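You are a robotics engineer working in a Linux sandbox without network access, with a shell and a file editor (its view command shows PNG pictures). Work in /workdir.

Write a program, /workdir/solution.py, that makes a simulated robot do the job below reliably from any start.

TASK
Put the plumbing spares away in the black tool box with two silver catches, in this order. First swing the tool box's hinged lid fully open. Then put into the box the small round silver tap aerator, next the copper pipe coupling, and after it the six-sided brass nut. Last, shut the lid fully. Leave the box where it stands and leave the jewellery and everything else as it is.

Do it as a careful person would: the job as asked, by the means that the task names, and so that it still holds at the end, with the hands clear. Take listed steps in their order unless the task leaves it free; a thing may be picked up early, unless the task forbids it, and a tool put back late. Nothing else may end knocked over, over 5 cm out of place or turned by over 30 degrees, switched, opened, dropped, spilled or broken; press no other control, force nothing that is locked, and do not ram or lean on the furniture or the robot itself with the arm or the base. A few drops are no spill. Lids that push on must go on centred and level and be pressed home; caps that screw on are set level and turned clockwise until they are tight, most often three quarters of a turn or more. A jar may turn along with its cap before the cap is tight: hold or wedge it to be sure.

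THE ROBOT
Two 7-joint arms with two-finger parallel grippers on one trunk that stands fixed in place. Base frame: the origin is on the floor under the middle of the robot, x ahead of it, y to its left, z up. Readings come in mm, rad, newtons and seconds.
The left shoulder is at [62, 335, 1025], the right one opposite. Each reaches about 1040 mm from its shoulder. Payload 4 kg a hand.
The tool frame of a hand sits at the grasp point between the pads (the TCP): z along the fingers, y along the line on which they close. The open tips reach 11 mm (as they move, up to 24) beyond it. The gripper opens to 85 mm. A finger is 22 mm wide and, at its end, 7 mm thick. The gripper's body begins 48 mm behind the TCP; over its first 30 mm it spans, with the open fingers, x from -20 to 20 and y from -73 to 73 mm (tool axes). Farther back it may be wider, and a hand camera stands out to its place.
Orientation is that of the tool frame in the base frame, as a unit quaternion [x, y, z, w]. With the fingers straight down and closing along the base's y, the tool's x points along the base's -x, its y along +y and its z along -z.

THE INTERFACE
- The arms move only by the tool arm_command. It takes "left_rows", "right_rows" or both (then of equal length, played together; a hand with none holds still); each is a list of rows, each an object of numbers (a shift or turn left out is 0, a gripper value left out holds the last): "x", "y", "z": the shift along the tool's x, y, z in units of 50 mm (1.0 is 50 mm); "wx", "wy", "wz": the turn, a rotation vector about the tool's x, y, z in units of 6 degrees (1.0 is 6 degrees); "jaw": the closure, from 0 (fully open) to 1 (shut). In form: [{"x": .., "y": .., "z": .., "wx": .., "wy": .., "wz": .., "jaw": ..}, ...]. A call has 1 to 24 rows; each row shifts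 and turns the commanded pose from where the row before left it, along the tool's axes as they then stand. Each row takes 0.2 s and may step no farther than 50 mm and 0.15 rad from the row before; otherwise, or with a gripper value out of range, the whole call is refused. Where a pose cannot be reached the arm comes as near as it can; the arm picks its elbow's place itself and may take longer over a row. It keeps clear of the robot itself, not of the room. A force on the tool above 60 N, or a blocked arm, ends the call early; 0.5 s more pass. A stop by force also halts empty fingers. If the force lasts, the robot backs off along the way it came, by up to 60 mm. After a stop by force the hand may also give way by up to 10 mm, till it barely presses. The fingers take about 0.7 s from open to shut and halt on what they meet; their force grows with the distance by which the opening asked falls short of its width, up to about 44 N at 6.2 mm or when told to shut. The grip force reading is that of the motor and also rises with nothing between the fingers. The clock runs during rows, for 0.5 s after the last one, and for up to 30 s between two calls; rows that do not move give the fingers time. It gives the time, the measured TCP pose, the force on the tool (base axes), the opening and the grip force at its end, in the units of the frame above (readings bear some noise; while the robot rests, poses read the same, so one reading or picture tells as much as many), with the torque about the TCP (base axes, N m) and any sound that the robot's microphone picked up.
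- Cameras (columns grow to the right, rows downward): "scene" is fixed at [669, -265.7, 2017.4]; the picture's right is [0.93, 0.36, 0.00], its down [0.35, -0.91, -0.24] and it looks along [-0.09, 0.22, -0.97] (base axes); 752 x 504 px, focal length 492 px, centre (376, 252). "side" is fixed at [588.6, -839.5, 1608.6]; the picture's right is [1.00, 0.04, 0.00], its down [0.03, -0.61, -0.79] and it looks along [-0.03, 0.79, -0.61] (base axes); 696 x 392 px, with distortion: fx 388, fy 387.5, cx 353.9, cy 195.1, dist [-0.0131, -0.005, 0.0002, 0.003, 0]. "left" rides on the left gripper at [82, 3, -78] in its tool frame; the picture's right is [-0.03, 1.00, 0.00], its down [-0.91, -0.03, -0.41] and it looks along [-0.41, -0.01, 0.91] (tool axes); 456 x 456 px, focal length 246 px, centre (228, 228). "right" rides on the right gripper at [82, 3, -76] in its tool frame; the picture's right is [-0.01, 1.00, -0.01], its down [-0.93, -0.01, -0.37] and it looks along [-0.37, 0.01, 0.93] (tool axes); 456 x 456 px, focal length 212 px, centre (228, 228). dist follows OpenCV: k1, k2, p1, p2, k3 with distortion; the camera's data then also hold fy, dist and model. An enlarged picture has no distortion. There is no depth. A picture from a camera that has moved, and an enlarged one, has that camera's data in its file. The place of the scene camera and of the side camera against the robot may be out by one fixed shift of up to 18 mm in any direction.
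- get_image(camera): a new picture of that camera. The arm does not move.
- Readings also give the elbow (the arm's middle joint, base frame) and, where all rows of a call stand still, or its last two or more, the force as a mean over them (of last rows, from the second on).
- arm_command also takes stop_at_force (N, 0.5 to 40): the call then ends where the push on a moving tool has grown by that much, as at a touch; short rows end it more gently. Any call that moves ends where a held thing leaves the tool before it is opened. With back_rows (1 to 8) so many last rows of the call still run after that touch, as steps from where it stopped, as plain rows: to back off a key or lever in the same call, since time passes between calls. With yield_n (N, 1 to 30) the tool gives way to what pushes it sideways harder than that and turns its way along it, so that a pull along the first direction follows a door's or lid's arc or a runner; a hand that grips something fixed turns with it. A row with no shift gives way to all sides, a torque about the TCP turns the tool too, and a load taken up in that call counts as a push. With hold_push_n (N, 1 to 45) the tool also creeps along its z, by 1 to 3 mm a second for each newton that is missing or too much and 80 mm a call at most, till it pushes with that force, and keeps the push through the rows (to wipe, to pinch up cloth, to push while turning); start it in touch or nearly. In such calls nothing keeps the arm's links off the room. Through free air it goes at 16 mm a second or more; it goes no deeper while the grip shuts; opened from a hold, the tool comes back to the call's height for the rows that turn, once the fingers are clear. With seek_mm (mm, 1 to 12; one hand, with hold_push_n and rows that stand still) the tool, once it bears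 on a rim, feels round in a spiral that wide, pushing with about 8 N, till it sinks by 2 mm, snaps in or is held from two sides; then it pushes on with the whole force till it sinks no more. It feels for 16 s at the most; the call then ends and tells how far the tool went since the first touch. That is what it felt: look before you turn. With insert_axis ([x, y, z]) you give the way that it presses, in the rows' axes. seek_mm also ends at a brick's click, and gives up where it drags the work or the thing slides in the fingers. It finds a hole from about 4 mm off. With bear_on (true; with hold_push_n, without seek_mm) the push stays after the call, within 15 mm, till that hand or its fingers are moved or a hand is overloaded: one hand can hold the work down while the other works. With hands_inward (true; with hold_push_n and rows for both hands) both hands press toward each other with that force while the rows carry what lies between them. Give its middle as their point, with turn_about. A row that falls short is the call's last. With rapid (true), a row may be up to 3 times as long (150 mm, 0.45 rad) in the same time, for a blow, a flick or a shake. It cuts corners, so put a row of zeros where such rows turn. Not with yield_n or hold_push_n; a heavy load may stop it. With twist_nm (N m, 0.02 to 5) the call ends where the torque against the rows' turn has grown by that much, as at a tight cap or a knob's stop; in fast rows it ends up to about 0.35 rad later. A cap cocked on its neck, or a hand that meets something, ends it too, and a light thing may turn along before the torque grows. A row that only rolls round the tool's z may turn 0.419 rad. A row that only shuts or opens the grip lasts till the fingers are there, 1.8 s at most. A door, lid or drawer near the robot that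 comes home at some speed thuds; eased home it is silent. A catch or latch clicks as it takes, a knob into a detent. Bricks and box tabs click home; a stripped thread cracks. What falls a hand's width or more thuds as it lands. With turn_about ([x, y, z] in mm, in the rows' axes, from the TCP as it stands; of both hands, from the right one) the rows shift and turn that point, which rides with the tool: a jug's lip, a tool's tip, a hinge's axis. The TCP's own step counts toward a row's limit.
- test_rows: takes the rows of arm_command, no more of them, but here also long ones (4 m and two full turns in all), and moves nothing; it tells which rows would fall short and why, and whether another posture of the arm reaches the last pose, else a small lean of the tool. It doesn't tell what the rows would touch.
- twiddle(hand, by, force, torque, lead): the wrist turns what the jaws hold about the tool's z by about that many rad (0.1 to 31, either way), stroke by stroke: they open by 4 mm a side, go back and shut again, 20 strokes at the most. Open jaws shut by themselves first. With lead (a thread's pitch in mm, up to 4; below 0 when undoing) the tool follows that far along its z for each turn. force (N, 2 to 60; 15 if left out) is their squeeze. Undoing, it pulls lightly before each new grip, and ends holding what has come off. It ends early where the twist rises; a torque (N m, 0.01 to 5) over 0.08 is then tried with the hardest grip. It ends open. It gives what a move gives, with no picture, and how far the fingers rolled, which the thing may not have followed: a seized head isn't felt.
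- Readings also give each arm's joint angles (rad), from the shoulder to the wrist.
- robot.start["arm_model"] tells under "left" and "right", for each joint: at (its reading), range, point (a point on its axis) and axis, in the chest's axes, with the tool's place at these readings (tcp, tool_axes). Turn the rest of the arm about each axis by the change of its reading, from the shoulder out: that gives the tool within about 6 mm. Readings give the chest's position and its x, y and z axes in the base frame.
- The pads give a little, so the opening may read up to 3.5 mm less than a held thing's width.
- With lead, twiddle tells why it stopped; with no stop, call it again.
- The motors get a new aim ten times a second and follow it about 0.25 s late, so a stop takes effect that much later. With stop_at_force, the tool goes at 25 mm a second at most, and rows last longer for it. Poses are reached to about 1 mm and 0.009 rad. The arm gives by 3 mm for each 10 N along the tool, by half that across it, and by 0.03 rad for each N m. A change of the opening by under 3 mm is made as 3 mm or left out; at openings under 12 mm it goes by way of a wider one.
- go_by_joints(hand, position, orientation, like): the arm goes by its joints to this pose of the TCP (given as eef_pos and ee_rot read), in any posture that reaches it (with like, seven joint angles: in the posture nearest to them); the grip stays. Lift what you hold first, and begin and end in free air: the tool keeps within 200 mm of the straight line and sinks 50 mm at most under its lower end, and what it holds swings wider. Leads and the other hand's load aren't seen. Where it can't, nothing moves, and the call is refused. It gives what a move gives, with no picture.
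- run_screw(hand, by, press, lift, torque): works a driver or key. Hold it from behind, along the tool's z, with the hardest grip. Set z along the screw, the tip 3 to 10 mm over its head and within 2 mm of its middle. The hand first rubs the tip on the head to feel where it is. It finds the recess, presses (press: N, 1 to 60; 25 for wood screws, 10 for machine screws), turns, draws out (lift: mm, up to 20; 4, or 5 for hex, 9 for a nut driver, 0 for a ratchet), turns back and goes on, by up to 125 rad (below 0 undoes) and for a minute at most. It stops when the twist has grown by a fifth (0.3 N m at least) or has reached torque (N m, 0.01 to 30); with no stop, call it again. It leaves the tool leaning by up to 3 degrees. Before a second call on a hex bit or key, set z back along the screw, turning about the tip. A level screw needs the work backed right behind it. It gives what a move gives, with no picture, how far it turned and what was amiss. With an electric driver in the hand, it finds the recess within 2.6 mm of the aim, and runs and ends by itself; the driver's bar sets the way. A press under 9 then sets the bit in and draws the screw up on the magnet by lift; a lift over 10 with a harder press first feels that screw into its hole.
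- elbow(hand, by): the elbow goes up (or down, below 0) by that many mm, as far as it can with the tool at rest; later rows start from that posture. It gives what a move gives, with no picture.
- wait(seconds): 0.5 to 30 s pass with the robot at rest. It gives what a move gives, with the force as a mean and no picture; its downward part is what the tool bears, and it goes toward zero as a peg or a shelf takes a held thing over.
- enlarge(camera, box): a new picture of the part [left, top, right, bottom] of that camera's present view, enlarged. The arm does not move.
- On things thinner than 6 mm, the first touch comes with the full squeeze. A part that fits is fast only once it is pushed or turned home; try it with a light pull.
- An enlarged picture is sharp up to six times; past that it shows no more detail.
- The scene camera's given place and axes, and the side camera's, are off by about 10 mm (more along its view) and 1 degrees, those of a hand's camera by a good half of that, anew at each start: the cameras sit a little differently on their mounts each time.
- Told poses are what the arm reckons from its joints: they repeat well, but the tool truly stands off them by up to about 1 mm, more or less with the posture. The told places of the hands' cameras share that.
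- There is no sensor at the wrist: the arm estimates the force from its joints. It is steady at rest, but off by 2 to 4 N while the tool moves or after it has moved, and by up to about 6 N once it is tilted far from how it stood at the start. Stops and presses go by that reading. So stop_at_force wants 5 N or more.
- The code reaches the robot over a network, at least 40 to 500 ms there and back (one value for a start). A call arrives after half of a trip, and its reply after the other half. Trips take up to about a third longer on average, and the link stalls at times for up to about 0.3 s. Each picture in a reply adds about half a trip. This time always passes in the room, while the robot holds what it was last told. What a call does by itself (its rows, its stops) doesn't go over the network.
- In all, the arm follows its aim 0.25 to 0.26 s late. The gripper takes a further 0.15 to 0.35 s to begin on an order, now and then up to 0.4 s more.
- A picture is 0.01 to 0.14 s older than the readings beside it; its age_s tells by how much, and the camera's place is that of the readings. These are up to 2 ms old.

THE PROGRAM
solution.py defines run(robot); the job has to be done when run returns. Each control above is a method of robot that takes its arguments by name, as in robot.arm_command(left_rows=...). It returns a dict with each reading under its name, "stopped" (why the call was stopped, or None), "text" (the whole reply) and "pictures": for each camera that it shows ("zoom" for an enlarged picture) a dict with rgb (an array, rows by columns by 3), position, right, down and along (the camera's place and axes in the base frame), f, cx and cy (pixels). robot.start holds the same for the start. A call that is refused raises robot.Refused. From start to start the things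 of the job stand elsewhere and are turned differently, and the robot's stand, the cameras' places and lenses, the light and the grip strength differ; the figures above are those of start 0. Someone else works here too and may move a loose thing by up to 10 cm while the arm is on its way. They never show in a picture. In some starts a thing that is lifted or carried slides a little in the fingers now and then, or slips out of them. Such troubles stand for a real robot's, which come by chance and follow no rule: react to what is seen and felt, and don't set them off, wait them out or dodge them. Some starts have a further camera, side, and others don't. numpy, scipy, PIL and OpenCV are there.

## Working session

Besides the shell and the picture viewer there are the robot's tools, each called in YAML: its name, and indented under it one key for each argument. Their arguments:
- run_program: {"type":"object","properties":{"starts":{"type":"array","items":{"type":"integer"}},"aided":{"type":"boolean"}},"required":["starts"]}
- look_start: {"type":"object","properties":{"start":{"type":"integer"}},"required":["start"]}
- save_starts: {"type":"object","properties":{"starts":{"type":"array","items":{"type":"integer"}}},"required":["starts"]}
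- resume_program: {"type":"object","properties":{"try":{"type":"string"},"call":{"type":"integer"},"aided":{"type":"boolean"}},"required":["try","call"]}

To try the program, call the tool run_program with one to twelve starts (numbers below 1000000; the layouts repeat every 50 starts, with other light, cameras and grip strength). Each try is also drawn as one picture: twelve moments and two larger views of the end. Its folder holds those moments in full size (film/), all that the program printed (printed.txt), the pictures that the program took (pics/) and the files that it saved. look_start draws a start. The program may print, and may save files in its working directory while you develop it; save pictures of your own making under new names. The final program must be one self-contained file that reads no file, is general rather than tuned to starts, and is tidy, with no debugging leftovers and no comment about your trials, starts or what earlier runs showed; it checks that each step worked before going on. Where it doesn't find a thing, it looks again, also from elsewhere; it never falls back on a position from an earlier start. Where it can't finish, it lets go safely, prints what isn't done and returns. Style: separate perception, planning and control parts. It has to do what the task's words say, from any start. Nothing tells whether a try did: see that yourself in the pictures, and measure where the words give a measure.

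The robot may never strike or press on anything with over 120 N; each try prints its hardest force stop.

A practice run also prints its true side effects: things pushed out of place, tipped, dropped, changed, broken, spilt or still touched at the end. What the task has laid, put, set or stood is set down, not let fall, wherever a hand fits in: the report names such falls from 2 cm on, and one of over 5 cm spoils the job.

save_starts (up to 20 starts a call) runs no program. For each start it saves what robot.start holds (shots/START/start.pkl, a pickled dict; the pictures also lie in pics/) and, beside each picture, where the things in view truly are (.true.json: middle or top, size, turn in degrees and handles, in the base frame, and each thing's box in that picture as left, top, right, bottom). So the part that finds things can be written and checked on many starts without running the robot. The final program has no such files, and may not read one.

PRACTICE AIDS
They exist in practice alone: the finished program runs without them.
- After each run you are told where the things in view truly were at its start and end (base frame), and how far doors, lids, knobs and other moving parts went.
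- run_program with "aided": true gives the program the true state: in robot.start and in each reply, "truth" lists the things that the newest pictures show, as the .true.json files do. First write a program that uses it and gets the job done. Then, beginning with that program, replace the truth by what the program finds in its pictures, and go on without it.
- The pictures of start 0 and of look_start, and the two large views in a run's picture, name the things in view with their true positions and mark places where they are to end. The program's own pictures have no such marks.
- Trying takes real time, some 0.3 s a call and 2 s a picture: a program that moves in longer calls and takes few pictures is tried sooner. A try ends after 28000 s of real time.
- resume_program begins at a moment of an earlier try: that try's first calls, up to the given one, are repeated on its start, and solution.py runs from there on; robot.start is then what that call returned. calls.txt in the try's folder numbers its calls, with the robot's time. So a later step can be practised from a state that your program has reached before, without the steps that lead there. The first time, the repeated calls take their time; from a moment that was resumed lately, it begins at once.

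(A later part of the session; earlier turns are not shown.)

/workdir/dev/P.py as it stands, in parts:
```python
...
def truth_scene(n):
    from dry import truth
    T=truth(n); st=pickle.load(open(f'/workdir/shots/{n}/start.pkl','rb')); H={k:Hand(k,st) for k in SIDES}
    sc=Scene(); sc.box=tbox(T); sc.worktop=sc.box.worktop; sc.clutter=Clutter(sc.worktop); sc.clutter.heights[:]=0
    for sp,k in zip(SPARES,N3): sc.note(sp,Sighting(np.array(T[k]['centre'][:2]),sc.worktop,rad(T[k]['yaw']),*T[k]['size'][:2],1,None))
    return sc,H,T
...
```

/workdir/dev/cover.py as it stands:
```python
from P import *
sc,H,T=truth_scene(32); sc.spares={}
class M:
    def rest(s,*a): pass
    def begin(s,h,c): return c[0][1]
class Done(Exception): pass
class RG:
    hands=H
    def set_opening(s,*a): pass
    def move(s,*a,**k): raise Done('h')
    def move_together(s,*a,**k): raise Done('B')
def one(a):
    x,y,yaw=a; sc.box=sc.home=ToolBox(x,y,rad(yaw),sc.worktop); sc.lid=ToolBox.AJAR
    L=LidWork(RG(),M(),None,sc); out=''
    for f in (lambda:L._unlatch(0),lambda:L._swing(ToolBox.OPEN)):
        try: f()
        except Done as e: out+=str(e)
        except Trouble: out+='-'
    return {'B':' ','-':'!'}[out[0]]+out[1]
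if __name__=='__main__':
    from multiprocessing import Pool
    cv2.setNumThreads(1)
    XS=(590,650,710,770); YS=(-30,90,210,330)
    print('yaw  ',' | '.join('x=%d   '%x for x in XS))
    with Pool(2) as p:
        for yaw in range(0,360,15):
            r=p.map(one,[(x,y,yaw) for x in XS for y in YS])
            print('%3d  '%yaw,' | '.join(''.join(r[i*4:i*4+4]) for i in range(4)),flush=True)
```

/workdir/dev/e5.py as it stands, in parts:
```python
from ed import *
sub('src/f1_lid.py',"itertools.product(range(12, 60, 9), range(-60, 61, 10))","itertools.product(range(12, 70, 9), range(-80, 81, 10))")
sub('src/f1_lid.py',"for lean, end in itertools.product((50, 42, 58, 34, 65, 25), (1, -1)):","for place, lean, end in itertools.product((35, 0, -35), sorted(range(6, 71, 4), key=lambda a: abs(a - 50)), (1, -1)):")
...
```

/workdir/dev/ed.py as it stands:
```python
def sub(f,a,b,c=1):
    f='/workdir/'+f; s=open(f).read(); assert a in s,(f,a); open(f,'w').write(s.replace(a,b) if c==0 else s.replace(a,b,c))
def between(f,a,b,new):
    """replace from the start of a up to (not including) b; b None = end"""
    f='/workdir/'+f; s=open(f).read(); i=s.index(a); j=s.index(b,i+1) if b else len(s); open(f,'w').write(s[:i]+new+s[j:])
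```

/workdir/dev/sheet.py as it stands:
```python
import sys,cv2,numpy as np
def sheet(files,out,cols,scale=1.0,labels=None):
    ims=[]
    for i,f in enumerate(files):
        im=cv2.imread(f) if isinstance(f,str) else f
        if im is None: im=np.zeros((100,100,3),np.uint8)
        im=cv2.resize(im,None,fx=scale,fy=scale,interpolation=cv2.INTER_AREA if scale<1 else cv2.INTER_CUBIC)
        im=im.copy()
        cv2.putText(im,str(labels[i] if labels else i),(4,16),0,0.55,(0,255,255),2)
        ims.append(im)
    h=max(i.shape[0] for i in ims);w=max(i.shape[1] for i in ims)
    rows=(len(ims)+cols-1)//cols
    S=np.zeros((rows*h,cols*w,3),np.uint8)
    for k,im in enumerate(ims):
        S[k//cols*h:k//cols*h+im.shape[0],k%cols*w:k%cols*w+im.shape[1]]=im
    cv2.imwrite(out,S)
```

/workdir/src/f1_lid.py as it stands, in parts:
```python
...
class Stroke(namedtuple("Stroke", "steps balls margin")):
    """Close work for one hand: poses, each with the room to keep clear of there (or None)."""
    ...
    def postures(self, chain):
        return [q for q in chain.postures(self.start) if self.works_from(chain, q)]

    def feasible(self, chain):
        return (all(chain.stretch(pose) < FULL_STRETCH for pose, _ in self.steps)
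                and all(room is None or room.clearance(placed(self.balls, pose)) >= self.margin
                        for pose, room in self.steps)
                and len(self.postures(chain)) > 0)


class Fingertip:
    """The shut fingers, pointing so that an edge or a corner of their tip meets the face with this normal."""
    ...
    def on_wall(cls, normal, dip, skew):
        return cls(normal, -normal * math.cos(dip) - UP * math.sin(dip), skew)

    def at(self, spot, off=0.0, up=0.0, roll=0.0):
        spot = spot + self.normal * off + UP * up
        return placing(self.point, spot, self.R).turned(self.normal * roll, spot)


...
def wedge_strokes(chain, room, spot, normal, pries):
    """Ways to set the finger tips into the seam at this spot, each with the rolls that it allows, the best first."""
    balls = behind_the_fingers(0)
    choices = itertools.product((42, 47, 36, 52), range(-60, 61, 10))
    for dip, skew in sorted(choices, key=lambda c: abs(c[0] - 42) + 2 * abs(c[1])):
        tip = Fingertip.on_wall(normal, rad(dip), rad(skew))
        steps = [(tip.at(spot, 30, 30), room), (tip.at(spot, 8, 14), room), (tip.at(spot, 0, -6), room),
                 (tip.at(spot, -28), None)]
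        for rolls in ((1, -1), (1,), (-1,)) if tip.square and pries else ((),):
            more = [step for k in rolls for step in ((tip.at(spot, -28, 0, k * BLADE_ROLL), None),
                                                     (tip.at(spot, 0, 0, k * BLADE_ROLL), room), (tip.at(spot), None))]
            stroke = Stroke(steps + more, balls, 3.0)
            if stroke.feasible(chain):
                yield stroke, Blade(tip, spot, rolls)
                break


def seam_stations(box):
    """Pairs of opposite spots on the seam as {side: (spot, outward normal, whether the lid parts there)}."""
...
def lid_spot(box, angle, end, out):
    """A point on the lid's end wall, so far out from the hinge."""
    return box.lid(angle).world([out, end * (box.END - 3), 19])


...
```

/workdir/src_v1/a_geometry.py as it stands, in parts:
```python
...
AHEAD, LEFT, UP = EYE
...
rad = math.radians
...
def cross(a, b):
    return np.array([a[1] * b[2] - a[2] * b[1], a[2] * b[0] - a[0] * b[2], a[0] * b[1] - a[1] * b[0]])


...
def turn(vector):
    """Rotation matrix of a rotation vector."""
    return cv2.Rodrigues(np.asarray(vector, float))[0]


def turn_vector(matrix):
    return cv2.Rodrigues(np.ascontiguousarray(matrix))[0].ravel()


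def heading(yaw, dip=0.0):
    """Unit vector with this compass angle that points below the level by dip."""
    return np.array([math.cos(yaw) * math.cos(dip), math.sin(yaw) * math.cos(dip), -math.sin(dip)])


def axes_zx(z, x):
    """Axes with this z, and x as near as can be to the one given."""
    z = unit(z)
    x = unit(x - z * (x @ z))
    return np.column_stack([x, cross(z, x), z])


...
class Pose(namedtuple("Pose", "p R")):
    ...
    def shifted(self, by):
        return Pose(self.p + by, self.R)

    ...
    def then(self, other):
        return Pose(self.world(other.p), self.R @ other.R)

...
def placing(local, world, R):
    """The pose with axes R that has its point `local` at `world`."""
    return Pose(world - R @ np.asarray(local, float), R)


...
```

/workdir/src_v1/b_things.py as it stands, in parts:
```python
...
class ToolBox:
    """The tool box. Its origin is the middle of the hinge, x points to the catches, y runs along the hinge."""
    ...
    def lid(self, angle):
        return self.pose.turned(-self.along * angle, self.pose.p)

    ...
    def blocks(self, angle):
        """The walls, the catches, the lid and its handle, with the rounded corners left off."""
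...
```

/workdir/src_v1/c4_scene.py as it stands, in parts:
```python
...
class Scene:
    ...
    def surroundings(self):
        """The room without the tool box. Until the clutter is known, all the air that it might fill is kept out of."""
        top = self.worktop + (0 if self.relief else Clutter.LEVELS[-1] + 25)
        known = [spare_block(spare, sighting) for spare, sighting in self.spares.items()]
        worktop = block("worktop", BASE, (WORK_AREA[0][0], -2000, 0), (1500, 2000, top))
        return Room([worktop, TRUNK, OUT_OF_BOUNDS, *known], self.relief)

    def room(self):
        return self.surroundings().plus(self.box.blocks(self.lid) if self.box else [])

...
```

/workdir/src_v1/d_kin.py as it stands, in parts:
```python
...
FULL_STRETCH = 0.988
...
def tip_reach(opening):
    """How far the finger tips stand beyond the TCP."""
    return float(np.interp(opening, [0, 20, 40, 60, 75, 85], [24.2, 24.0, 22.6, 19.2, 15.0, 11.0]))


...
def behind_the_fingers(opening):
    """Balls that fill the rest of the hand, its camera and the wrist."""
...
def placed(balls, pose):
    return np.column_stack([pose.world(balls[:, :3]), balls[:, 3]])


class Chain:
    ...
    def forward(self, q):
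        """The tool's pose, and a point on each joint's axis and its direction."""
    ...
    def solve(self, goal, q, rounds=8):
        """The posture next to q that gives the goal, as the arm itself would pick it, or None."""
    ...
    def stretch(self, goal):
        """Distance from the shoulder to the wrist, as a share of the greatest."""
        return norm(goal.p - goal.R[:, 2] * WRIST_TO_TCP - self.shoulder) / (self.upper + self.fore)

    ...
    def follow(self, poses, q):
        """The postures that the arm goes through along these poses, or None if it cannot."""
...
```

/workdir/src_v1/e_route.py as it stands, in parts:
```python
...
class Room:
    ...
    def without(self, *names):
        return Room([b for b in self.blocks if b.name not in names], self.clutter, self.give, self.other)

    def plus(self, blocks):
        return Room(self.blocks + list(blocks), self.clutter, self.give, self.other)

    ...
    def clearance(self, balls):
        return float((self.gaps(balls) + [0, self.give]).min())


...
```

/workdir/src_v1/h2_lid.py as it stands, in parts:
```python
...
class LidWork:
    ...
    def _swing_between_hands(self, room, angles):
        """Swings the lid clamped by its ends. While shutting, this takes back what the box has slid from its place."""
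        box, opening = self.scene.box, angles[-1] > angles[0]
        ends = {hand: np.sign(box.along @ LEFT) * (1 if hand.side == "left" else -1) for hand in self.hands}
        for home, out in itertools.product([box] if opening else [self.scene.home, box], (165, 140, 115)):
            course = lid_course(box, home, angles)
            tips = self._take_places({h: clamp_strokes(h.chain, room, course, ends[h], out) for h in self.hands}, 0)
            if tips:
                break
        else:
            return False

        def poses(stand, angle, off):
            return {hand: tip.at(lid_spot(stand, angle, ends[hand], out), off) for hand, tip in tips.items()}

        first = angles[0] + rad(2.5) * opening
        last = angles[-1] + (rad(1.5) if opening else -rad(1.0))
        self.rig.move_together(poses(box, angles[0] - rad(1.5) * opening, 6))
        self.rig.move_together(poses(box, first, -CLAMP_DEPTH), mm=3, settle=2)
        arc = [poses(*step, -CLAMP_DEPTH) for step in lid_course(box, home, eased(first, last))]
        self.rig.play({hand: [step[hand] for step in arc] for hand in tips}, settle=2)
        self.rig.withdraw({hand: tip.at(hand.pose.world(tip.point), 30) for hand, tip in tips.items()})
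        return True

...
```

```bash
cd /workdir/dev && cat > far.py <<'E'
from P import *
sc,H,T=truth_scene(32); sc.spares={}
class Tip(Fingertip):
    def __init__(s,normal,R):
        s.normal,s.R=normal,R
        t=np.sign(np.round(-normal@R,2)); s.point=np.array([11*t[0],7*t[1],tip_reach(0)])
for x,y,yaw in ((687,192,150),(710,330,165),(770,210,165),(710,90,150),(710,330,150),(710,210,210),(770,330,195)):
    box=sc.box=ToolBox(x,y,rad(yaw),sc.worktop); room=sc.surroundings(); angles=np.linspace(0,box.OPEN,8)
    hand=H['left' if yaw<180 else 'right']; end=np.sign(box.along@LEFT)*(1 if hand.side=='left' else -1); n=end*box.along
    rooms=[room.plus(box.blocks(a)) for a in angles]; print(x,y,yaw)
    for out in (190,165,115,70):
        spots=[lid_spot(box,a,end,out) for a in angles]; ok=[]; best=9; why=[0,0]
        for dip,sk,roll in itertools.product(range(-24,61,12),range(-90,91,10),(0,45,-45,90,-90)):
            R=axes_zx(heading(math.atan2(-n[1],-n[0])+rad(sk),rad(dip)),UP)@turn([0,0,rad(roll)]); tip=Tip(n,R)
            st=max(hand.chain.stretch(tip.at(s,o)) for s in spots for o in (0,-18)); best=min(best,st)
            if st>FULL_STRETCH: continue
            why[0]+=1
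            S=Stroke([(tip.at(s),r) for s,r in zip(spots,rooms)],behind_the_fingers(0),3.)
            if S.feasible(hand.chain): ok.append((abs(sk),dip,roll))
        print('  out',out,'least stretch %.3f'%best,why[0],len(ok),sorted(ok)[:6])
E
python3 far.py
```

```text
687 192 150
  out 190 least stretch 0.826 75 60 [(70, -12, -90), (70, -12, -45), (70, -12, 0), (70, -12, 45), (70, -12, 90), (70, 0, -90)]
  out 165 least stretch 0.817 78 10 [(70, -12, -90), (70, -12, -45), (70, -12, 90), (70, 0, -90), (70, 0, -45), (70, 0, 90)]
  out 115 least stretch 0.799 89 6 [(70, -12, -90), (70, -12, 90), (70, 0, -90), (70, 0, 90), (70, 12, -90), (70, 12, 90)]
  out 70 least stretch 0.788 97 0 []
710 330 165
  out 190 least stretch 0.821 75 60 [(70, -12, -90), (70, -12, -45), (70, -12, 0), (70, -12, 45), (70, -12, 90), (70, 0, -90)]
  out 165 least stretch 0.810 82 12 [(70, -12, -90), (70, -12, -45), (70, -12, 90), (70, 0, -90), (70, 0, -45), (70, 0, 90)]
  out 115 least stretch 0.792 90 6 [(70, -12, -90), (70, -12, 90), (70, 0, -90), (70, 0, 90), (70, 12, -90), (70, 12, 90)]
  out 70 least stretch 0.781 101 0 []
770 210 165
  out 190 least stretch 0.851 70 55 [(70, -12, -90), (70, -12, -45), (70, -12, 0), (70, -12, 45), (70, -12, 90), (70, 0, -90)]
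  out 165 least stretch 0.839 75 10 [(70, -12, -90), (70, -12, -45), (70, -12, 90), (70, 0, -90), (70, 0, -45), (70, 0, 90)]
  out 115 least stretch 0.819 85 6 [(70, -12, -90), (70, -12, 90), (70, 0, -90), (70, 0, 90), (70, 12, -90), (70, 12, 90)]
  out 70 least stretch 0.806 92 1 [(60, 0, -90)]
710 90 150
  out 190 least stretch 0.843 71 56 [(70, -12, -90), (70, -12, -45), (70, -12, 0), (70, -12, 45), (70, -12, 90), (70, 0, -90)]
  out 165 least stretch 0.831 75 10 [(70, -12, -90), (70, -12, -45), (70, -12, 90), (70, 0, -90), (70, 0, -45), (70, 0, 90)]
  out 115 least stretch 0.812 85 6 [(70, -12, -90), (70, -12, 90), (70, 0, -90), (70, 0, 90), (70, 12, -90), (70, 12, 90)]
  out 70 least stretch 0.799 91 0 []
710 330 150
  out 190 least stretch 0.910 36 30 [(80, -12, -90), (80, -12, -45), (80, -12, 0), (80, -12, 45), (80, -12, 90), (80, 0, -90)]
  out 165 least stretch 0.902 37 2 [(80, 0, -90), (80, 0, 90)]
  out 115 least stretch 0.888 43 0 []
  out 70 least stretch 0.879 51 0 []
710 210 210
  out 190 least stretch 0.927 48 38 [(70, -12, -90), (70, -12, 0), (70, -12, 90), (70, 0, -90), (70, 0, -45), (70, 0, 0)]
  out 165 least stretch 0.915 52 8 [(70, -12, -90), (70, -12, 45), (70, -12, 90), (70, 0, -90), (70, 0, 45), (70, 0, 90)]
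  out 115 least stretch 0.894 65 6 [(70, -12, -90), (70, -12, 90), (70, 0, -90), (70, 0, 90), (70, 12, -90), (70, 12, 90)]
  out 70 least stretch 0.878 71 0 []
770 330 195
  out 190 least stretch 1.005 0 0 []
  out 165 least stretch 0.993 0 0 []
  out 115 least stretch 0.973 22 4 [(70, -12, -90), (70, -12, 90), (70, 0, -90), (70, 0, 90)]
  out 70 least stretch 0.958 45 2 [(60, 0, 45), (60, 0, 90)]
```

```bash
cd /workdir/dev && cat > e6.py <<'E'
from ed import *
sub('src/h2_lid.py',"(165, 140, 115)","(165, 140, 115, 186)")
E
python3 e6.py; export OMP_NUM_THREADS=1 OPENBLAS_NUM_THREADS=1; sed -i 's/for yaw in range(0,360,15):/for yaw in ([int(a) for a in sys.argv[1:]] or range(0,360,15)):/' cover.py; time python3 cover.py 30 105 120 135 150 165 195 210 225 240; grep -A6 -m1 "^pry" ../runs/043_start212/detail.txt | cut -c1-130; sed -n 75,92p ../runs/043_start176/detail.txt | cut -c1-130
```

```text
yaw   x=590    | x=650    | x=710    | x=770   
 30    B B B B |  B B B B |  B B B B |  h B B -
105    h h h h |  h h h h |  h h h h |  h h - h
120    B B B h |  h h h h |  h h h - |  h h h -
135    B!B B B |  B B B - |  h h h - |  - - - -
150    B B B B |  B B B B |  B B B - |  B B - -
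165    B B B B |  B B B B |  B B B B |  B B B B
195    B B B B |  B B B B |  B B B B |  B B B -
210    B B B B |  B B B B |  B B B - |  B - - -
225    B B B B |  B B B - |  h - - - |  - - -!-
240    B B h!h |  h h h h |  h h h - |  h h h -
pry True (2.4, array([-8.8, -1.7,  1. ]))
  t122 l [640 401 942] f[-1  0  1] w0.0 r [543 -89 942] f[0 0 1] w0.0
  t125 l [640 403 948] f[0 1 1] w0.0 r [543 -89 942] f[0 0 0] w0.0
  t127 l [640 403 948] f[0 0 1] w0.0 r [553 -93 948] f[1 0 3] w0.0
  t128 l [635 378 944] f[0 1 0] w0.0 r [557 -69 943] f[ 2 -1  2] w0.0
  t131 l [636 376 952] f[ 4 16 -4] w0.0 r [565 -63 952] f[ -6 -21   1] w0.0
  t136 l [ 743  356 1082] f[-2 19  7] w0.0 r [ 671  -82 1082] f[ -6 -16   6] w0.0
  t180 l [600 414 958] f[ 1 -1  1] w15.7 r [741 -64 960] f[ 1  2 -4] w0.0
pry True (2.2, array([0., 0., 0.]))
  t182 l [600 414 958] f[1 0 1] w0.0 r [741 -64 960] f[ 0  2 -3] w0.0
  t184 l [590 414 963] f[ 0 -2  2] w0.0 r [741 -64 960] f[ 0  2 -5] w0.0
  t186 l [590 414 963] f[ 0 -2  2] w0.0 r [732 -71 963] f[ 1 -1 -3] w0.0
  t187 l [596 390 959] f[-1  0  3] w0.0 r [726 -48 960] f[ 0 -1 -3] w0.0
  t189 l [599 385 967] f[-5 19  0] w0.0 r [724 -43 968] f[  1 -18  -6] w0.0
  t195 l [ 497  353 1097] f[-2 20 10] w0.0 r [ 623  -75 1096] f[  6 -21  -2] w0.0
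  t200 l [ 381  318 1094] f[-8 20 14] w0.0 r [ 507 -110 1094] f[  1 -31   8] w0.0
  t203 l [ 373  347 1094] f[ 0 -3  4] w0.0 r [ 517 -138 1096] f[-1  1 -3] w0.0
between hands 0.0
  t208 l [ 351  640 1251] f[0 0 0] w0.0 r [ 517 -138 1096] f[ 0 -1 -3] w0.0
  t209 l [ 351  640 1251] f[0 0 0] w0.0 r [ 517 -138 1096] f[ 0 -1 -3] w0.0
  t215 l [ 351  640 1251] f[-1  1  0] w0.0 r [ 366 -601 1245] f[2 1 2] w0.0
  t216 l [ 351  640 1251] f[0 1 0] w0.0 r [ 350 -639 1250] f[2 1 0] w0.0
  t220 l [ 521  251 1237] f[-1  1  0] w0.0 r [ 350 -640 1250] f[0 1 0] w0.0
  t222 l [ 521  251 1238] f[-1  1  0] w85.3 r [ 349 -640 1250] f[0 1 0] w0.0
  t224 l [ 521  251 1238] f[-1  1  2] w85.3 r [ 349 -640 1250] f[0 2 0] w0.0 left hand out of reach, approached as far as the arm 
real	0m56.359s
user	1m35.988s
sys	0m0.100s
```

```bash
cd /workdir/dev && cat > e7.py <<'E'
from ed import *
sub('src/f1_lid.py',"(42, 47, 36, 52), range(-60, 61, 10)","(42, 47, 36, 52, 60, 68, 74), range(-60, 61, 10)")
sub('src/f1_lid.py',"if tip.square and pries else","if pries and tip.square and dip < 55 else")
E
python3 e7.py; export OMP_NUM_THREADS=1 OPENBLAS_NUM_THREADS=1; time python3 cover.py 0 15 45 60 75 135 240 300 315 330
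```

```text
yaw   x=590    | x=650    | x=710    | x=770   
  0    B B B B |  B B B B |  B B B B | !B B B!B
 15    B B B B |  B B B B |  B B B B |  B B B!B
 45    B B B B |  h B B h | !h!h!h!h | !h!h!h!h
 60    h h h!h |  h h!h!h |  h!h!h!h | !h!h!h!h
 75    h h h h |  h h h h |  h h h!h |  h h h!h
135    B!B B B |  B B B - |  h h h - |  - - - -
240    B B h!h |  h h h h |  h h h - |  h h h -
300    h h h h |  h h h h |  h h!h!h | !h!h!h!h
315    B B h!h |  B h!h!h | !h!h!h!h | !h!h!h!h
330    B B B B |  B B B h |  B B h!h |  B h!h!h
real	1m14.802s
user	2m16.295s
sys	0m0.082s
```

```bash
cd /workdir/dev && cat > far2.py <<'E'
from P import *
sc,H,T=truth_scene(32); sc.spares={}
for x,y,yaw in ((770,-30,0),(710,90,45),(590,330,60),(710,330,75),(590,90,135),(590,330,240),(710,330,330),(650,210,315)):
    box=sc.box=ToolBox(x,y,rad(yaw),sc.worktop); room=sc.room(); print(x,y,yaw)
    for st in seam_stations(box)[:]:
        o=[]
        for h in H.values():
            c=next(wedge_strokes(h.chain,room,*st[h.side]),None); sp,n,_=st[h.side]
            o.append('%s %s %.2f'%(sp[:2].round(),'-' if not c else 'twist' if c[1].rolls else 'passive',h.chain.stretch(Fingertip.on_wall(n,rad(52),0).at(sp))))
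        print('    ',*o)
E
python3 far2.py
```

```text
770 -30 0
     [838. 169.] passive 1.08 [ 838. -229.] passive 1.09
     [814. 169.] passive 1.05 [ 814. -229.] passive 1.06
     [788. 169.] passive 1.02 [ 788. -229.] passive 1.03
     [764. 169.] passive 0.99 [ 764. -229.] passive 0.99
     [666. -95.] passive 0.82 [874. -95.] - 1.45
     [ 666. -190.] passive 0.91 [ 874. -190.] - 1.43
710 90 45
     [617. 278.] twist 0.61 [898.  -3.] - 1.39
     [600. 261.] twist 0.58 [881. -20.] - 1.36
     [582. 244.] twist 0.56 [864. -38.] - 1.33
     [565. 226.] twist 0.53 [846. -55.] - 1.31
     [738. 210.] passive 1.15 [590.  62.] passive 0.65
     [671. 277.] passive 1.07 [523. 129.] passive 0.64
590 330 60
     [586. 453.] passive 0.98 [481. 272.] passive 0.74
     [504. 500.] passive 0.92 [399. 320.] passive 0.74
     [451. 488.] twist 0.51 [796. 289.] - 1.45
     [439. 467.] twist 0.48 [784. 268.] - 1.42
     [427. 446.] twist 0.45 [772. 247.] - 1.40
     [414. 424.] twist 0.42 [759. 225.] - 1.37
710 330 75
     [674. 448.] passive 1.04 [620. 246.] passive 0.88
     [582. 472.] passive 0.95 [528. 270.] passive 0.81
     [535. 447.] twist 0.49 [920. 344.] - 1.69
     [529. 424.] twist 0.47 [913. 321.] - 1.67
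     [523. 399.] twist 0.45 [907. 296.] - 1.65
     [516. 375.] passive 0.43 [901. 272.] - 1.62
590 90 135
     [683. 278.] passive 1.09 [402.  -3.] passive 0.42
     [700. 261.] passive 1.11 [419. -20.] passive 0.42
     [718. 244.] passive 1.13 [436. -38.] passive 0.42
     [735. 226.] passive 1.15 [454. -55.] passive 0.43
     [470. 118.] passive 0.42 [618. -30.] passive 1.01
     [403.  51.] passive 0.38 [551. -97.] passive 0.91
590 330 240
     [586. 453.] passive 0.98 [481. 272.] passive 0.74
     [504. 500.] passive 0.92 [399. 320.] passive 0.74
     [384. 371.] passive 0.36 [729. 172.] passive 1.30
     [396. 392.] passive 0.38 [741. 193.] - 1.33
     [408. 413.] twist 0.41 [753. 214.] - 1.35
     [421. 435.] twist 0.44 [766. 236.] - 1.38
710 330 330
     [868. 469.] - 1.34 [669. 124.] twist 0.81
     [847. 481.] - 1.32 [648. 136.] twist 0.79
     [826. 493.] - 1.30 [627. 148.] twist 0.77
     [804. 506.] - 1.28 [605. 161.] twist 0.76
     [587. 326.] passive 0.53 [768. 221.] - 1.38
     [540. 244.] passive 0.46 [720. 139.] passive 1.27
650 210 315
     [838. 303.] - 1.30 [557.  22.] twist 0.59
     [821. 320.] - 1.28 [540.  39.] twist 0.58
     [804. 338.] - 1.26 [522.  56.] twist 0.58
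     [786. 355.] - 1.24 [505.  74.] twist 0.57
     [530. 238.] passive 0.49 [678.  90.] passive 1.13
     [463. 171.] passive 0.41 [611.  23.] passive 1.02
```

```bash
cd /workdir/dev && cat > boot.py <<'E'
from cover import *
K=[(0, 24, 574, 330), (2, 9, 610, 333), (2, 11, 597, 144), (2, 22, 602, 304), (3, 14, 626, 209), (7, 3, 692, 237), (15, 19, 565, 340), (16, 26, 602, 154), (16, 28, 604, 321), (32, 15, 714, 102), (86, 20, 748, 189), (90, 10, 682, 194), (91, 7, 621, 360), (91, 39, 679, 11), (150, 32, 687, 192), (154, 23, 624, 173), (166, 37, 630, 185), (169, 12, 655, 146), (169, 18, 637, 75), (173, 8, 743, 96), (175, 13, 649, 264), (177, 2, 728, 195), (177, 17, 712, 130), (177, 29, 711, 134), (177, 30, 662, 259), (178, 21, 676, 124), (179, 33, 579, 332), (180, 5, 599, 212), (189, 25, 636, 219), (190, 34, 686, 311), (193, 16, 758, 153), (259, 38, 620, -41), (262, 35, 672, 240), (273, 31, 623, 170), (274, 4, 695, 173), (274, 6, 703, 101), (279, 0, 782, 196), (282, 27, 692, 248), (283, 36, 647, 305), (358, 1, 725, -33)]
K=np.array(K,float); g=np.random.default_rng(1); dev=(K[:,0]+45)%90-45
S=[(*(K[g.integers(40),2:]+g.normal(size=2)*[15,25]).round(),round(90*np.round(K[g.integers(40),0]/90)+g.choice([-1,1])*g.choice(dev)+g.normal()*3)) for _ in range(500)]
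from multiprocessing import Pool
cv2.setNumThreads(1)
with Pool(2) as p: r=p.map(one,S)
print([(int(s[0]),int(s[1]),s[2],x) for s,x in zip(S,r) if '!' in x or '-' in x])
E
export OMP_NUM_THREADS=1 OPENBLAS_NUM_THREADS=1; time python3 boot.py
```

```text
[(775, 201, 9, '!B'), (628, 241, 59, '!h'), (672, 243, 120, ' -'), (565, 360, 57, '!h'), (783, 217, 4, '!B'), (677, 315, 62, '!h'), (759, 193, 213, ' -'), (757, 172, 102, ' -'), (740, 218, -31, '!h')]
real	1m42.329s
user	3m14.669s
sys	0m0.060s
```

```bash
cd /workdir && for f in runs/04[0-3]*/detail.txt; do grep -c "'twist'" $f; done | sort | uniq -c; cd dev; cat > far3.py <<'E'
from P import *
sc,H,T=truth_scene(32); sc.spares={}
for x,y,yaw in ((757,172,102),(672,243,120),(748,189,86)):
    box=sc.box=ToolBox(x,y,rad(yaw),sc.worktop); room=sc.surroundings(); angles=np.linspace(0,box.OPEN,8); print(x,y,yaw)
    rooms = [room.plus(box.blocks(angle)).without("handle") for angle in angles]
    for h in H.values():
      for lean in (18,34,46,54,58,62,66,70):
        end=1
        R = axes_zx(np.array([0, -end * math.sin(rad(lean)), -math.cos(rad(lean))]), UP)
        grip = placing((-11,0,tip_reach(22.5)), np.array([box.MIDDLE, end * 35, box.LID_TOP + 3.5]), R)
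        P=[box.lid(0).then(grip.shifted(UP*45))]+[box.lid(a).then(grip) for a in angles]+[box.lid(angles[-1]).then(grip.shifted(UP*45))]
        qs=h.chain.postures(P[0]); n=[max(k for k in range(1,11) if h.chain.follow(P[:k],q)) for q in qs]
        print('  ',h.side,lean,np.round([h.chain.stretch(p) for p in P],2)[[0,1,4,8,9]],n,'%.0f'%rooms[0].clearance(placed(behind_the_fingers(42),P[1])))
E
python3 far3.py | head -36
```

```text
     35 1
      6 2
      2 3
      1 5
757 172 102
   left 18 [0.93 0.91 1.13 1.3  1.35] [3] 42
   left 34 [0.82 0.8  1.02 1.2  1.25] [4, 4] 36
   left 46 [0.74 0.72 0.94 1.11 1.17] [5, 5] 30
   left 54 [0.69 0.67 0.88 1.05 1.11] [7, 7] 24
   left 58 [0.67 0.65 0.85 1.02 1.07] [8, 7] 22
   left 62 [0.65 0.63 0.82 0.99 1.04] [9, 8] 15
   left 66 [0.63 0.61 0.79 0.96 1.01] [9, 8] 6
   left 70 [0.61 0.59 0.76 0.93 0.98] [10, 9] -3
   right 18 [1.11 1.09 0.96 0.93 0.94] [] 42
   right 34 [1.   0.97 0.84 0.8  0.82] [] 36
   right 46 [0.92 0.89 0.77 0.72 0.73] [] 30
   right 54 [0.87 0.85 0.72 0.67 0.68] [] 24
   right 58 [0.84 0.83 0.71 0.65 0.66] [] 22
   right 62 [0.82 0.81 0.69 0.63 0.64] [] 15
   right 66 [0.8  0.79 0.68 0.62 0.62] [] 6
   right 70 [0.79 0.77 0.67 0.6  0.6 ] [] -3
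672 243 120
   left 18 [0.84 0.81 1.1  1.3  1.35] [3, 3] 42
   left 34 [0.75 0.72 1.01 1.21 1.27] [4, 4] 36
   left 46 [0.69 0.66 0.94 1.13 1.19] [5, 5] 30
   left 54 [0.65 0.62 0.88 1.08 1.14] [6, 6] 24
   left 58 [0.63 0.61 0.86 1.05 1.11] [7, 7] 22
   left 62 [0.61 0.59 0.83 1.02 1.08] [8, 7] 15
   left 66 [0.6  0.58 0.8  0.99 1.05] [9, 8] 6
   left 70 [0.58 0.57 0.78 0.96 1.02] [9, 8] -3
   right 18 [1.07 1.05 1.01 1.03 1.06] [] 42
   right 34 [0.95 0.93 0.88 0.91 0.94] [] 36
   right 46 [0.86 0.84 0.8  0.82 0.84] [] 30
   right 54 [0.81 0.79 0.74 0.76 0.78] [] 24
   right 58 [0.78 0.76 0.72 0.73 0.76] [] 22
   right 62 [0.76 0.74 0.7  0.71 0.73] [] 15
   right 66 [0.74 0.72 0.68 0.68 0.7 ] [] 6
   right 70 [0.72 0.7  0.66 0.66 0.68] [] -3
748 189 86
   left 18 [0.9  0.88 1.   1.12 1.17] [4] 42
```

```bash
cd /workdir/dev && cat > far4.py <<'E'
from P import *
sc,H,T=truth_scene(32); ch=H['right'].chain; print(ch.low,ch.high,ch.facing); print(H['left'].chain.low,H['left'].chain.high,H['left'].chain.facing)
box=ToolBox(757,172,rad(102),sc.worktop)
sl=ch.slack
def spy(q): print(q.round(2),round(sl(q),2)); return sl(q)
ch.slack=spy
for lean in (46,58):
    R = axes_zx(np.array([0, -math.sin(rad(lean)), -math.cos(rad(lean))]), UP)
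    grip = placing((-11,0,tip_reach(22.5)), np.array([box.MIDDLE, 35, box.LID_TOP + 3.5]), R)
    ch.postures(box.lid(0).then(grip))
E
python3 far4.py
```

```text
[-3.05 -2.2  -3.05  0.03 -3.05 -2.04 -3.05] [3.05 2.2  3.05 2.53 3.05 2.04 3.05] -0.0005592830963440878
[-3.05 -2.2  -3.05  0.03 -3.05 -2.04 -3.05] [3.05 2.2  3.05 2.53 3.05 2.04 3.05] -0.00044168058440846575
[-0.8   0.85  0.    0.94 -0.8   1.01  1.33] 0.78
[-0.8   0.85  0.    0.94  2.34 -1.01 -1.81] 0.61
[-0.84  0.81  0.    1.21 -1.19  0.91  1.74] 1.06
[-0.84  0.81  0.    1.21  1.95 -0.91 -1.4 ] 1.01
```

```bash
cd /workdir/dev && cat >> far4.py <<'E'
goal=box.lid(0).then(grip); q=np.array([-0.84,0.81,0,1.21,-1.19,0.91,1.74]); self=ch
for _ in range(10):
    pose, points, axes = self.forward(q)
    error = np.concatenate([(goal.p - pose.p) / 300, turn_vector(goal.R @ pose.R.T)]); print(error.round(4),q.round(2))
    J = np.vstack([cross(axes.T, (pose.p - points).T) / 300, axes.T])
    step = J.T @ np.linalg.solve(J @ J.T + 2e-4 * np.eye(6), error)
    q = q + step / max(1.0, np.abs(step).max() / 0.4)
print(ch.postures(goal))
E
python3 far4.py | tail -16; sed -n 105,128p ../src/d_kin.py
```

```text
[-0.8   0.85  0.    0.94  2.34 -1.01 -1.81] 0.61
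[-0.84  0.81  0.    1.21 -1.19  0.91  1.74] 1.06
[-0.84  0.81  0.    1.21  1.95 -0.91 -1.4 ] 1.01
[-0.    2.92 -0.    0.01  0.    0.  ] [-0.84  0.81  0.    1.21 -1.19  0.91  1.74]
[ 0.08  2.51  0.05  0.02 -0.05 -0.01] [-0.75  0.62 -0.08  1.61 -1.3   0.69  1.91]
[ 0.26  1.96  0.14  0.06 -0.15 -0.03] [-0.59  0.42 -0.24  2.01 -1.6   0.36  2.12]
[ 0.3   1.66  0.16  0.05 -0.19 -0.04] [-0.43  0.38 -0.33  2.1  -2.    0.19  2.36]
[ 0.28  1.46  0.12  0.05 -0.15 -0.03] [-0.08  0.34 -0.1   2.11 -2.4   0.2   2.59]
[ 0.25  1.24  0.08  0.04 -0.12 -0.02] [ 0.32  0.34  0.16  2.1  -2.72  0.2   2.74]
[ 0.23  0.98  0.04  0.03 -0.08 -0.03] [ 0.72  0.38  0.43  2.04 -3.    0.17  2.84]
[ 0.21  0.61 -0.02  0.01 -0.02 -0.05] [ 1.12  0.51  0.7   1.89 -3.24  0.1   2.86]
[ 0.22 -0.02 -0.01 -0.01  0.02 -0.1 ] [ 1.4   0.84  0.91  1.49 -3.46 -0.13  2.74]
[ 0.01  0.01  0.01  0.   -0.01 -0.01] [ 1.27  0.94  0.93  1.26 -3.49 -0.3   2.7 ]
[-0.84  0.81  0.    1.21 -1.19  0.91  1.74] 1.06
[-0.84  0.81  0.    1.21  1.95 -0.91 -1.4 ] 1.01
[]
        span = goal.p - goal.R[:, 2] * WRIST_TO_TCP - self.shoulder
        bend = (span @ span - self.upper ** 2 - self.fore ** 2) / (2 * self.upper * self.fore)
        if not -0.8 < bend < 0.99:
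            return []
        q = np.zeros(7)
        q[0] = self.facing - math.atan2(span[1], span[0])
        q[3] = math.acos(bend)
        elbow = math.atan2(self.fore * math.sin(q[3]), self.upper + self.fore * bend)
        q[1] = math.atan2(norm(span[:2]), span[2]) - elbow
        straight, _, axes = self.forward(q)
        basis = axes_zy(axes[4], axes[5])
        W = basis.T @ goal.R @ straight.R.T @ basis
        found = []
        for s in (1, -1):
            q[4] = math.atan2(s * W[1, 2], s * W[0, 2])
            q[5] = s * math.acos(np.clip(W[2, 2], -1, 1))
            q[6] = math.atan2(s * W[2, 1], -s * W[2, 0])
            exact = self.solve(goal, q.copy()) if self.slack(q) > -0.1 else None
            if exact is not None and self.slack(exact) > 0 and self.is_upright(exact):
                found.append(exact)
        return found

    def raised(self, q):
        """The posture after the elbow is brought up with the tool at rest."""
```

```bash
cd /workdir/dev && cat > far5.py <<'E'
from P import *
for n in (32,0,5,17):
    sc,H,T=truth_scene(n)
    for h in H.values():
        p,pts,ax=h.chain.forward(np.zeros(7)); print(n,h.side,ax.round(1).tolist(),p.R.round(1).tolist(),h.q.round(2))
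E
python3 far5.py
```

```text
32 left [[0.0, 0.0, -1.0], [0.0, 1.0, 0.0], [-0.0, -0.0, 1.0], [0.0, 1.0, -0.0], [-0.0, 0.0, 1.0], [0.0, 1.0, -0.0], [0.0, 0.0, 1.0]] [[-1.0, -0.0, 0.0], [0.0, -1.0, 0.0], [0.0, 0.0, 1.0]] [ 0.34  0.07 -0.2   1.11  0.01  1.97  2.61]
32 right [[0.0, 0.0, 1.0], [0.0, 1.0, 0.0], [0.0, -0.0, -1.0], [0.0, 1.0, 0.0], [0.0, -0.0, -1.0], [0.0, 1.0, -0.0], [0.0, 0.0, -1.0]] [[-1.0, -0.0, -0.0], [0.0, -1.0, -0.0], [-0.0, -0.0, 1.0]] [ 0.55  0.12 -0.03  1.04  0.    1.98  2.57]
0 left [[0.0, 0.0, -1.0], [-0.0, 1.0, 0.0], [-0.0, -0.0, 1.0], [-0.0, 1.0, 0.0], [-0.0, -0.0, 1.0], [0.0, 1.0, -0.0], [-0.0, 0.0, 1.0]] [[-1.0, -0.0, -0.0], [0.0, -1.0, 0.0], [-0.0, 0.0, 1.0]] [0.48 0.04 0.   1.04 0.   2.05 2.66]
0 right [[0.0, 0.0, 1.0], [0.0, 1.0, 0.0], [0.0, 0.0, -1.0], [0.0, 1.0, -0.0], [0.0, -0.0, -1.0], [0.0, 1.0, -0.0], [0.0, 0.0, -1.0]] [[-1.0, -0.0, -0.0], [0.0, -1.0, -0.0], [-0.0, -0.0, 1.0]] [ 0.62  0.2  -0.    0.94  0.    2.    2.52]
5 left [[0.0, 0.0, -1.0], [0.0, 1.0, 0.0], [-0.0, -0.0, 1.0], [0.0, 1.0, 0.0], [-0.0, 0.0, 1.0], [0.0, 1.0, 0.0], [-0.0, -0.0, 1.0]] [[-1.0, -0.0, -0.0], [0.0, -1.0, -0.0], [-0.0, -0.0, 1.0]] [ 0.42  0.06 -0.08  1.07  0.    2.02  2.64]
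5 right [[0.0, 0.0, 1.0], [0.0, 1.0, 0.0], [0.0, -0.0, -1.0], [0.0, 1.0, 0.0], [0.0, -0.0, -1.0], [0.0, 1.0, 0.0], [-0.0, -0.0, -1.0]] [[-1.0, -0.0, 0.0], [0.0, -1.0, 0.0], [0.0, 0.0, 1.0]] [ 0.64  0.24 -0.04  0.92  0.01  1.98  2.47]
17 left [[0.0, 0.0, -1.0], [0.0, 1.0, 0.0], [-0.0, -0.0, 1.0], [0.0, 1.0, 0.0], [-0.0, 0.0, 1.0], [0.0, 1.0, 0.0], [-0.0, -0.0, 1.0]] [[-1.0, -0.0, -0.0], [0.0, -1.0, -0.0], [-0.0, -0.0, 1.0]] [ 0.52  0.1  -0.04  1.08  0.    1.96  2.58]
17 right [[0.0, 0.0, 1.0], [0.0, 1.0, 0.0], [0.0, 0.0, -1.0], [0.0, 1.0, -0.0], [-0.0, 0.0, -1.0], [0.0, 1.0, 0.0], [0.0, 0.0, -1.0]] [[-1.0, -0.0, -0.0], [0.0, -1.0, -0.0], [-0.0, -0.0, 1.0]] [ 0.57  0.16 -0.03  1.02  0.    1.96  2.54]
```

```bash
cd /workdir && ls && wc -l src/*.py && diff -r src src_v1; cat src/d_kin.py
```

```text
data
dev
pics
runs
shots
solution.py
solution_v1.py
src
src_bak1
src_bak2
src_bak3
src_bak4
src_bak5
src_v1
start0
view
   128 src/a_geometry.py
    60 src/b_things.py
   180 src/c1_views.py
   112 src/c2_box.py
   258 src/c3_worktop.py
    85 src/c4_scene.py
   159 src/d_kin.py
   118 src/e_route.py
   135 src/f1_lid.py
   238 src/f2_carry.py
    40 src/f3_views.py
   131 src/g_rig.py
   191 src/h1_look.py
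   201 src/h2_lid.py
   127 src/h3_spares.py
  2163 total
diff -r src/f1_lid.py src_v1/f1_lid.py
55c55
<     choices = itertools.product((42, 47, 36, 52, 60, 68, 74), range(-60, 61, 10))
---
>     choices = itertools.product((42, 47, 36, 52), range(-60, 61, 10))
60c60
<         for rolls in ((1, -1), (1,), (-1,)) if pries and tip.square and dip < 55 else ((),):
---
>         for rolls in ((1, -1), (1,), (-1,)) if tip.square and pries else ((),):
96c96
<     choices = itertools.product(range(12, 70, 9), range(-80, 81, 10))
---
>     choices = itertools.product(range(12, 60, 9), range(-60, 61, 10))
113c113
<     for place, lean, end in itertools.product((35, 0, -35), sorted(range(6, 71, 4), key=lambda a: abs(a - 50)), (1, -1)):
---
>     for lean, end in itertools.product((50, 42, 58, 34, 65, 25), (1, -1)):
116c116
<         grip = placing(low_edge, np.array([box.MIDDLE, end * place, box.LID_TOP + 3.5]), R)
---
>         grip = placing(low_edge, np.array([box.MIDDLE, end * 35, box.LID_TOP + 3.5]), R)
diff -r src/h2_lid.py src_v1/h2_lid.py
141c141
<         for home, out in itertools.product([box] if opening else [self.scene.home, box], (165, 140, 115, 186)):
---
>         for home, out in itertools.product([box] if opening else [self.scene.home, box], (165, 140, 115)):
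# ----------------------------------------------------------------------------
# Planning: the arms
# ----------------------------------------------------------------------------

WRIST_TO_TCP = 309.5
FINGER_HALF_WIDTH = 11.0
FINGER_THICKNESS = 7.0
FULL_OPENING = 85.0
CAMERA_PLACE = (82.0, 3.0, -77.0)
FULL_STRETCH = 0.988
LEAST_LEAN = 0.08
LINKS = ((5, 3, (44, 40, 38, 38, 39, 41, 44, 48, 53, 58, 62)), (3, 1, (56, 50, 48, 48, 48, 48, 50, 56, 62)))
JOINT_MARGIN = np.array([0.1, 0.1, 0.1, 0.12, 0.1, 0.04, 0.1])


def tip_reach(opening):
    """How far the finger tips stand beyond the TCP."""
    return float(np.interp(opening, [0, 20, 40, 60, 75, 85], [24.2, 24.0, 22.6, 19.2, 15.0, 11.0]))


@functools.lru_cache(64)
def finger_balls(opening):
    """Balls (x, y, z, radius in tool axes) that fill the ends of the fingers."""
    return np.array([(x, s * (opening / 2 + 3.5), tip_reach(opening) - back, 4)
                     for s in (-1, 1) for x in (-7.5, 0, 7.5) for back in (3.5, 11, 19, 27, 35)])


@functools.lru_cache(64)
def behind_the_fingers(opening):
    """Balls that fill the rest of the hand, its camera and the wrist."""
    knuckle = np.array([np.interp(opening, [0, 43, 85], [52, 58, 63]), np.interp(opening, [0, 85], [-62, -72])])
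    root = np.array([opening / 2 + 18, tip_reach(opening) - 50])
    balls = []
    for s in (-1, 1):
        balls += [(x, s * y, z, 11) for y, z in np.linspace(root, knuckle, 5) for x in (-9, 9)]
        balls += [(0, s * 14, -68, 21), (0, s * 42, -84, 22), (60, s * 22, -170, 28)]
    balls += [(0, 0, -100, 38), (0, 0, -130, 40), (86, 0, -104, 26), (60, 0, -128, 16), (-38, 0, -105, 25)]
    wrist = ((-155, 42), (-180, 41), (-205, 38), (-230, 38), (-255, 40), (-280, 44), (-310, 47))
    balls += [(0, 0, z, radius) for z, radius in wrist]
    return np.array(balls, float)


def hand_balls(opening):
    return np.vstack([finger_balls(opening), behind_the_fingers(opening)])


def placed(balls, pose):
    return np.column_stack([pose.world(balls[:, :3]), balls[:, 3]])


class Chain:
    """Kinematics of one arm."""

    def __init__(self, model, chest):
        self.at = np.array(model["at"])
        self.low, self.high = np.array(model["range"]).T
        self.points = chest.world(np.array(model["point"]))
        self.axes = np.array([unit(a) for a in model["axis"]]) @ chest.R.T
        tool = np.array(model["tool_axes"])
        self.tool = chest.then(Pose(np.array(model["tcp"]), axes_zx(tool[2], tool[0])))
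        self.shoulder = np.array([*self.points[0, :2], self.points[1, 2]])
        self.upper = norm(self.points[3] - self.points[1])
        self.fore = norm(self.points[5] - self.points[3])
        shoulder_axis = self.forward(np.zeros(7))[2][1]
        self.facing = math.atan2(-shoulder_axis[0], shoulder_axis[1])

    def forward(self, q):
        """The tool's pose, and a point on each joint's axis and its direction."""
        R, t = EYE, np.zeros(3)
        points, axes = np.empty((7, 3)), np.empty((7, 3))
        for i, vector in enumerate(self.axes * (q - self.at)[:, None]):
            points[i] = R @ self.points[i] + t
            axes[i] = R @ self.axes[i]
            R = R @ cv2.Rodrigues(vector)[0]
            t = points[i] - R @ self.points[i]
        return Pose(R @ self.tool.p + t, R @ self.tool.R), points, axes

    def solve(self, goal, q, rounds=8):
        """The posture next to q that gives the goal, as the arm itself would pick it, or None."""
        for _ in range(rounds):
            pose, points, axes = self.forward(q)
            error = np.concatenate([(goal.p - pose.p) / 300, turn_vector(goal.R @ pose.R.T)])
            if np.abs(error).max() < 2e-3:
                return q
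            J = np.vstack([cross(axes.T, (pose.p - points).T) / 300, axes.T])
            step = J.T @ np.linalg.solve(J @ J.T + 2e-4 * np.eye(6), error)
            q = q + step / max(1.0, np.abs(step).max() / 0.4)
        return None

    def slack(self, q):
        """How far the joints are from the ends of their useful range."""
        return float((np.minimum(q - self.low, self.high - q) - JOINT_MARGIN).min())

    @staticmethod
    def is_upright(q):
        """Whether the upper arm leans out ahead with the elbow on top, from where the arm's choices can be foreseen."""
        return q[1] > LEAST_LEAN and abs(q[2]) < 1.6

    def stretch(self, goal):
        """Distance from the shoulder to the wrist, as a share of the greatest."""
        return norm(goal.p - goal.R[:, 2] * WRIST_TO_TCP - self.shoulder) / (self.upper + self.fore)

    def postures(self, goal):
        """The postures with the elbow straight up that give the goal."""
        span = goal.p - goal.R[:, 2] * WRIST_TO_TCP - self.shoulder
        bend = (span @ span - self.upper ** 2 - self.fore ** 2) / (2 * self.upper * self.fore)
        if not -0.8 < bend < 0.99:
            return []
        q = np.zeros(7)
        q[0] = self.facing - math.atan2(span[1], span[0])
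        q[3] = math.acos(bend)
        elbow = math.atan2(self.fore * math.sin(q[3]), self.upper + self.fore * bend)
        q[1] = math.atan2(norm(span[:2]), span[2]) - elbow
        straight, _, axes = self.forward(q)
        basis = axes_zy(axes[4], axes[5])
        W = basis.T @ goal.R @ straight.R.T @ basis
        found = []
        for s in (1, -1):
            q[4] = math.atan2(s * W[1, 2], s * W[0, 2])
            q[5] = s * math.acos(np.clip(W[2, 2], -1, 1))
            q[6] = math.atan2(s * W[2, 1], -s * W[2, 0])
            exact = self.solve(goal, q.copy()) if self.slack(q) > -0.1 else None
            if exact is not None and self.slack(exact) > 0 and self.is_upright(exact):
                found.append(exact)
        return found

    def raised(self, q):
        """The posture after the elbow is brought up with the tool at rest."""
        pose = self.forward(q)[0]
        for _ in range(40):
            after = self.solve(pose, q - np.sign(q[2]) * np.array([0.1, 0, 0.1, 0, 0, 0, 0]))
            if abs(q[2]) < 0.35 or after is None or self.slack(after) < min(0.0, self.slack(q)):
                break
            q = after
        return q

    def follow(self, poses, q):
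        """The postures that the arm goes through along these poses, or None if it cannot."""
        first = self.slack(q)
        postures = []
        for i, pose in enumerate(poses):
            least = min(0.0, first + 0.005 * (i - 1))
            after = self.solve(pose, q)
            if after is None or self.slack(after) < least or np.abs(after - q).max() > 0.9:
                return None
            if q[1] > LEAST_LEAN / 2 > after[1]:
                return None
            q = after
            postures.append(q)
        return postures

    def balls(self, q, hand):
        """Balls in the base frame that fill the hand and then the arm."""
        pose, points, _ = self.forward(q)
        links = [np.column_stack([np.linspace(points[a], points[b], len(radii) + 1)[1:], radii])
                 for a, b, radii in LINKS]
        return np.vstack([placed(hand, pose), *links])
```

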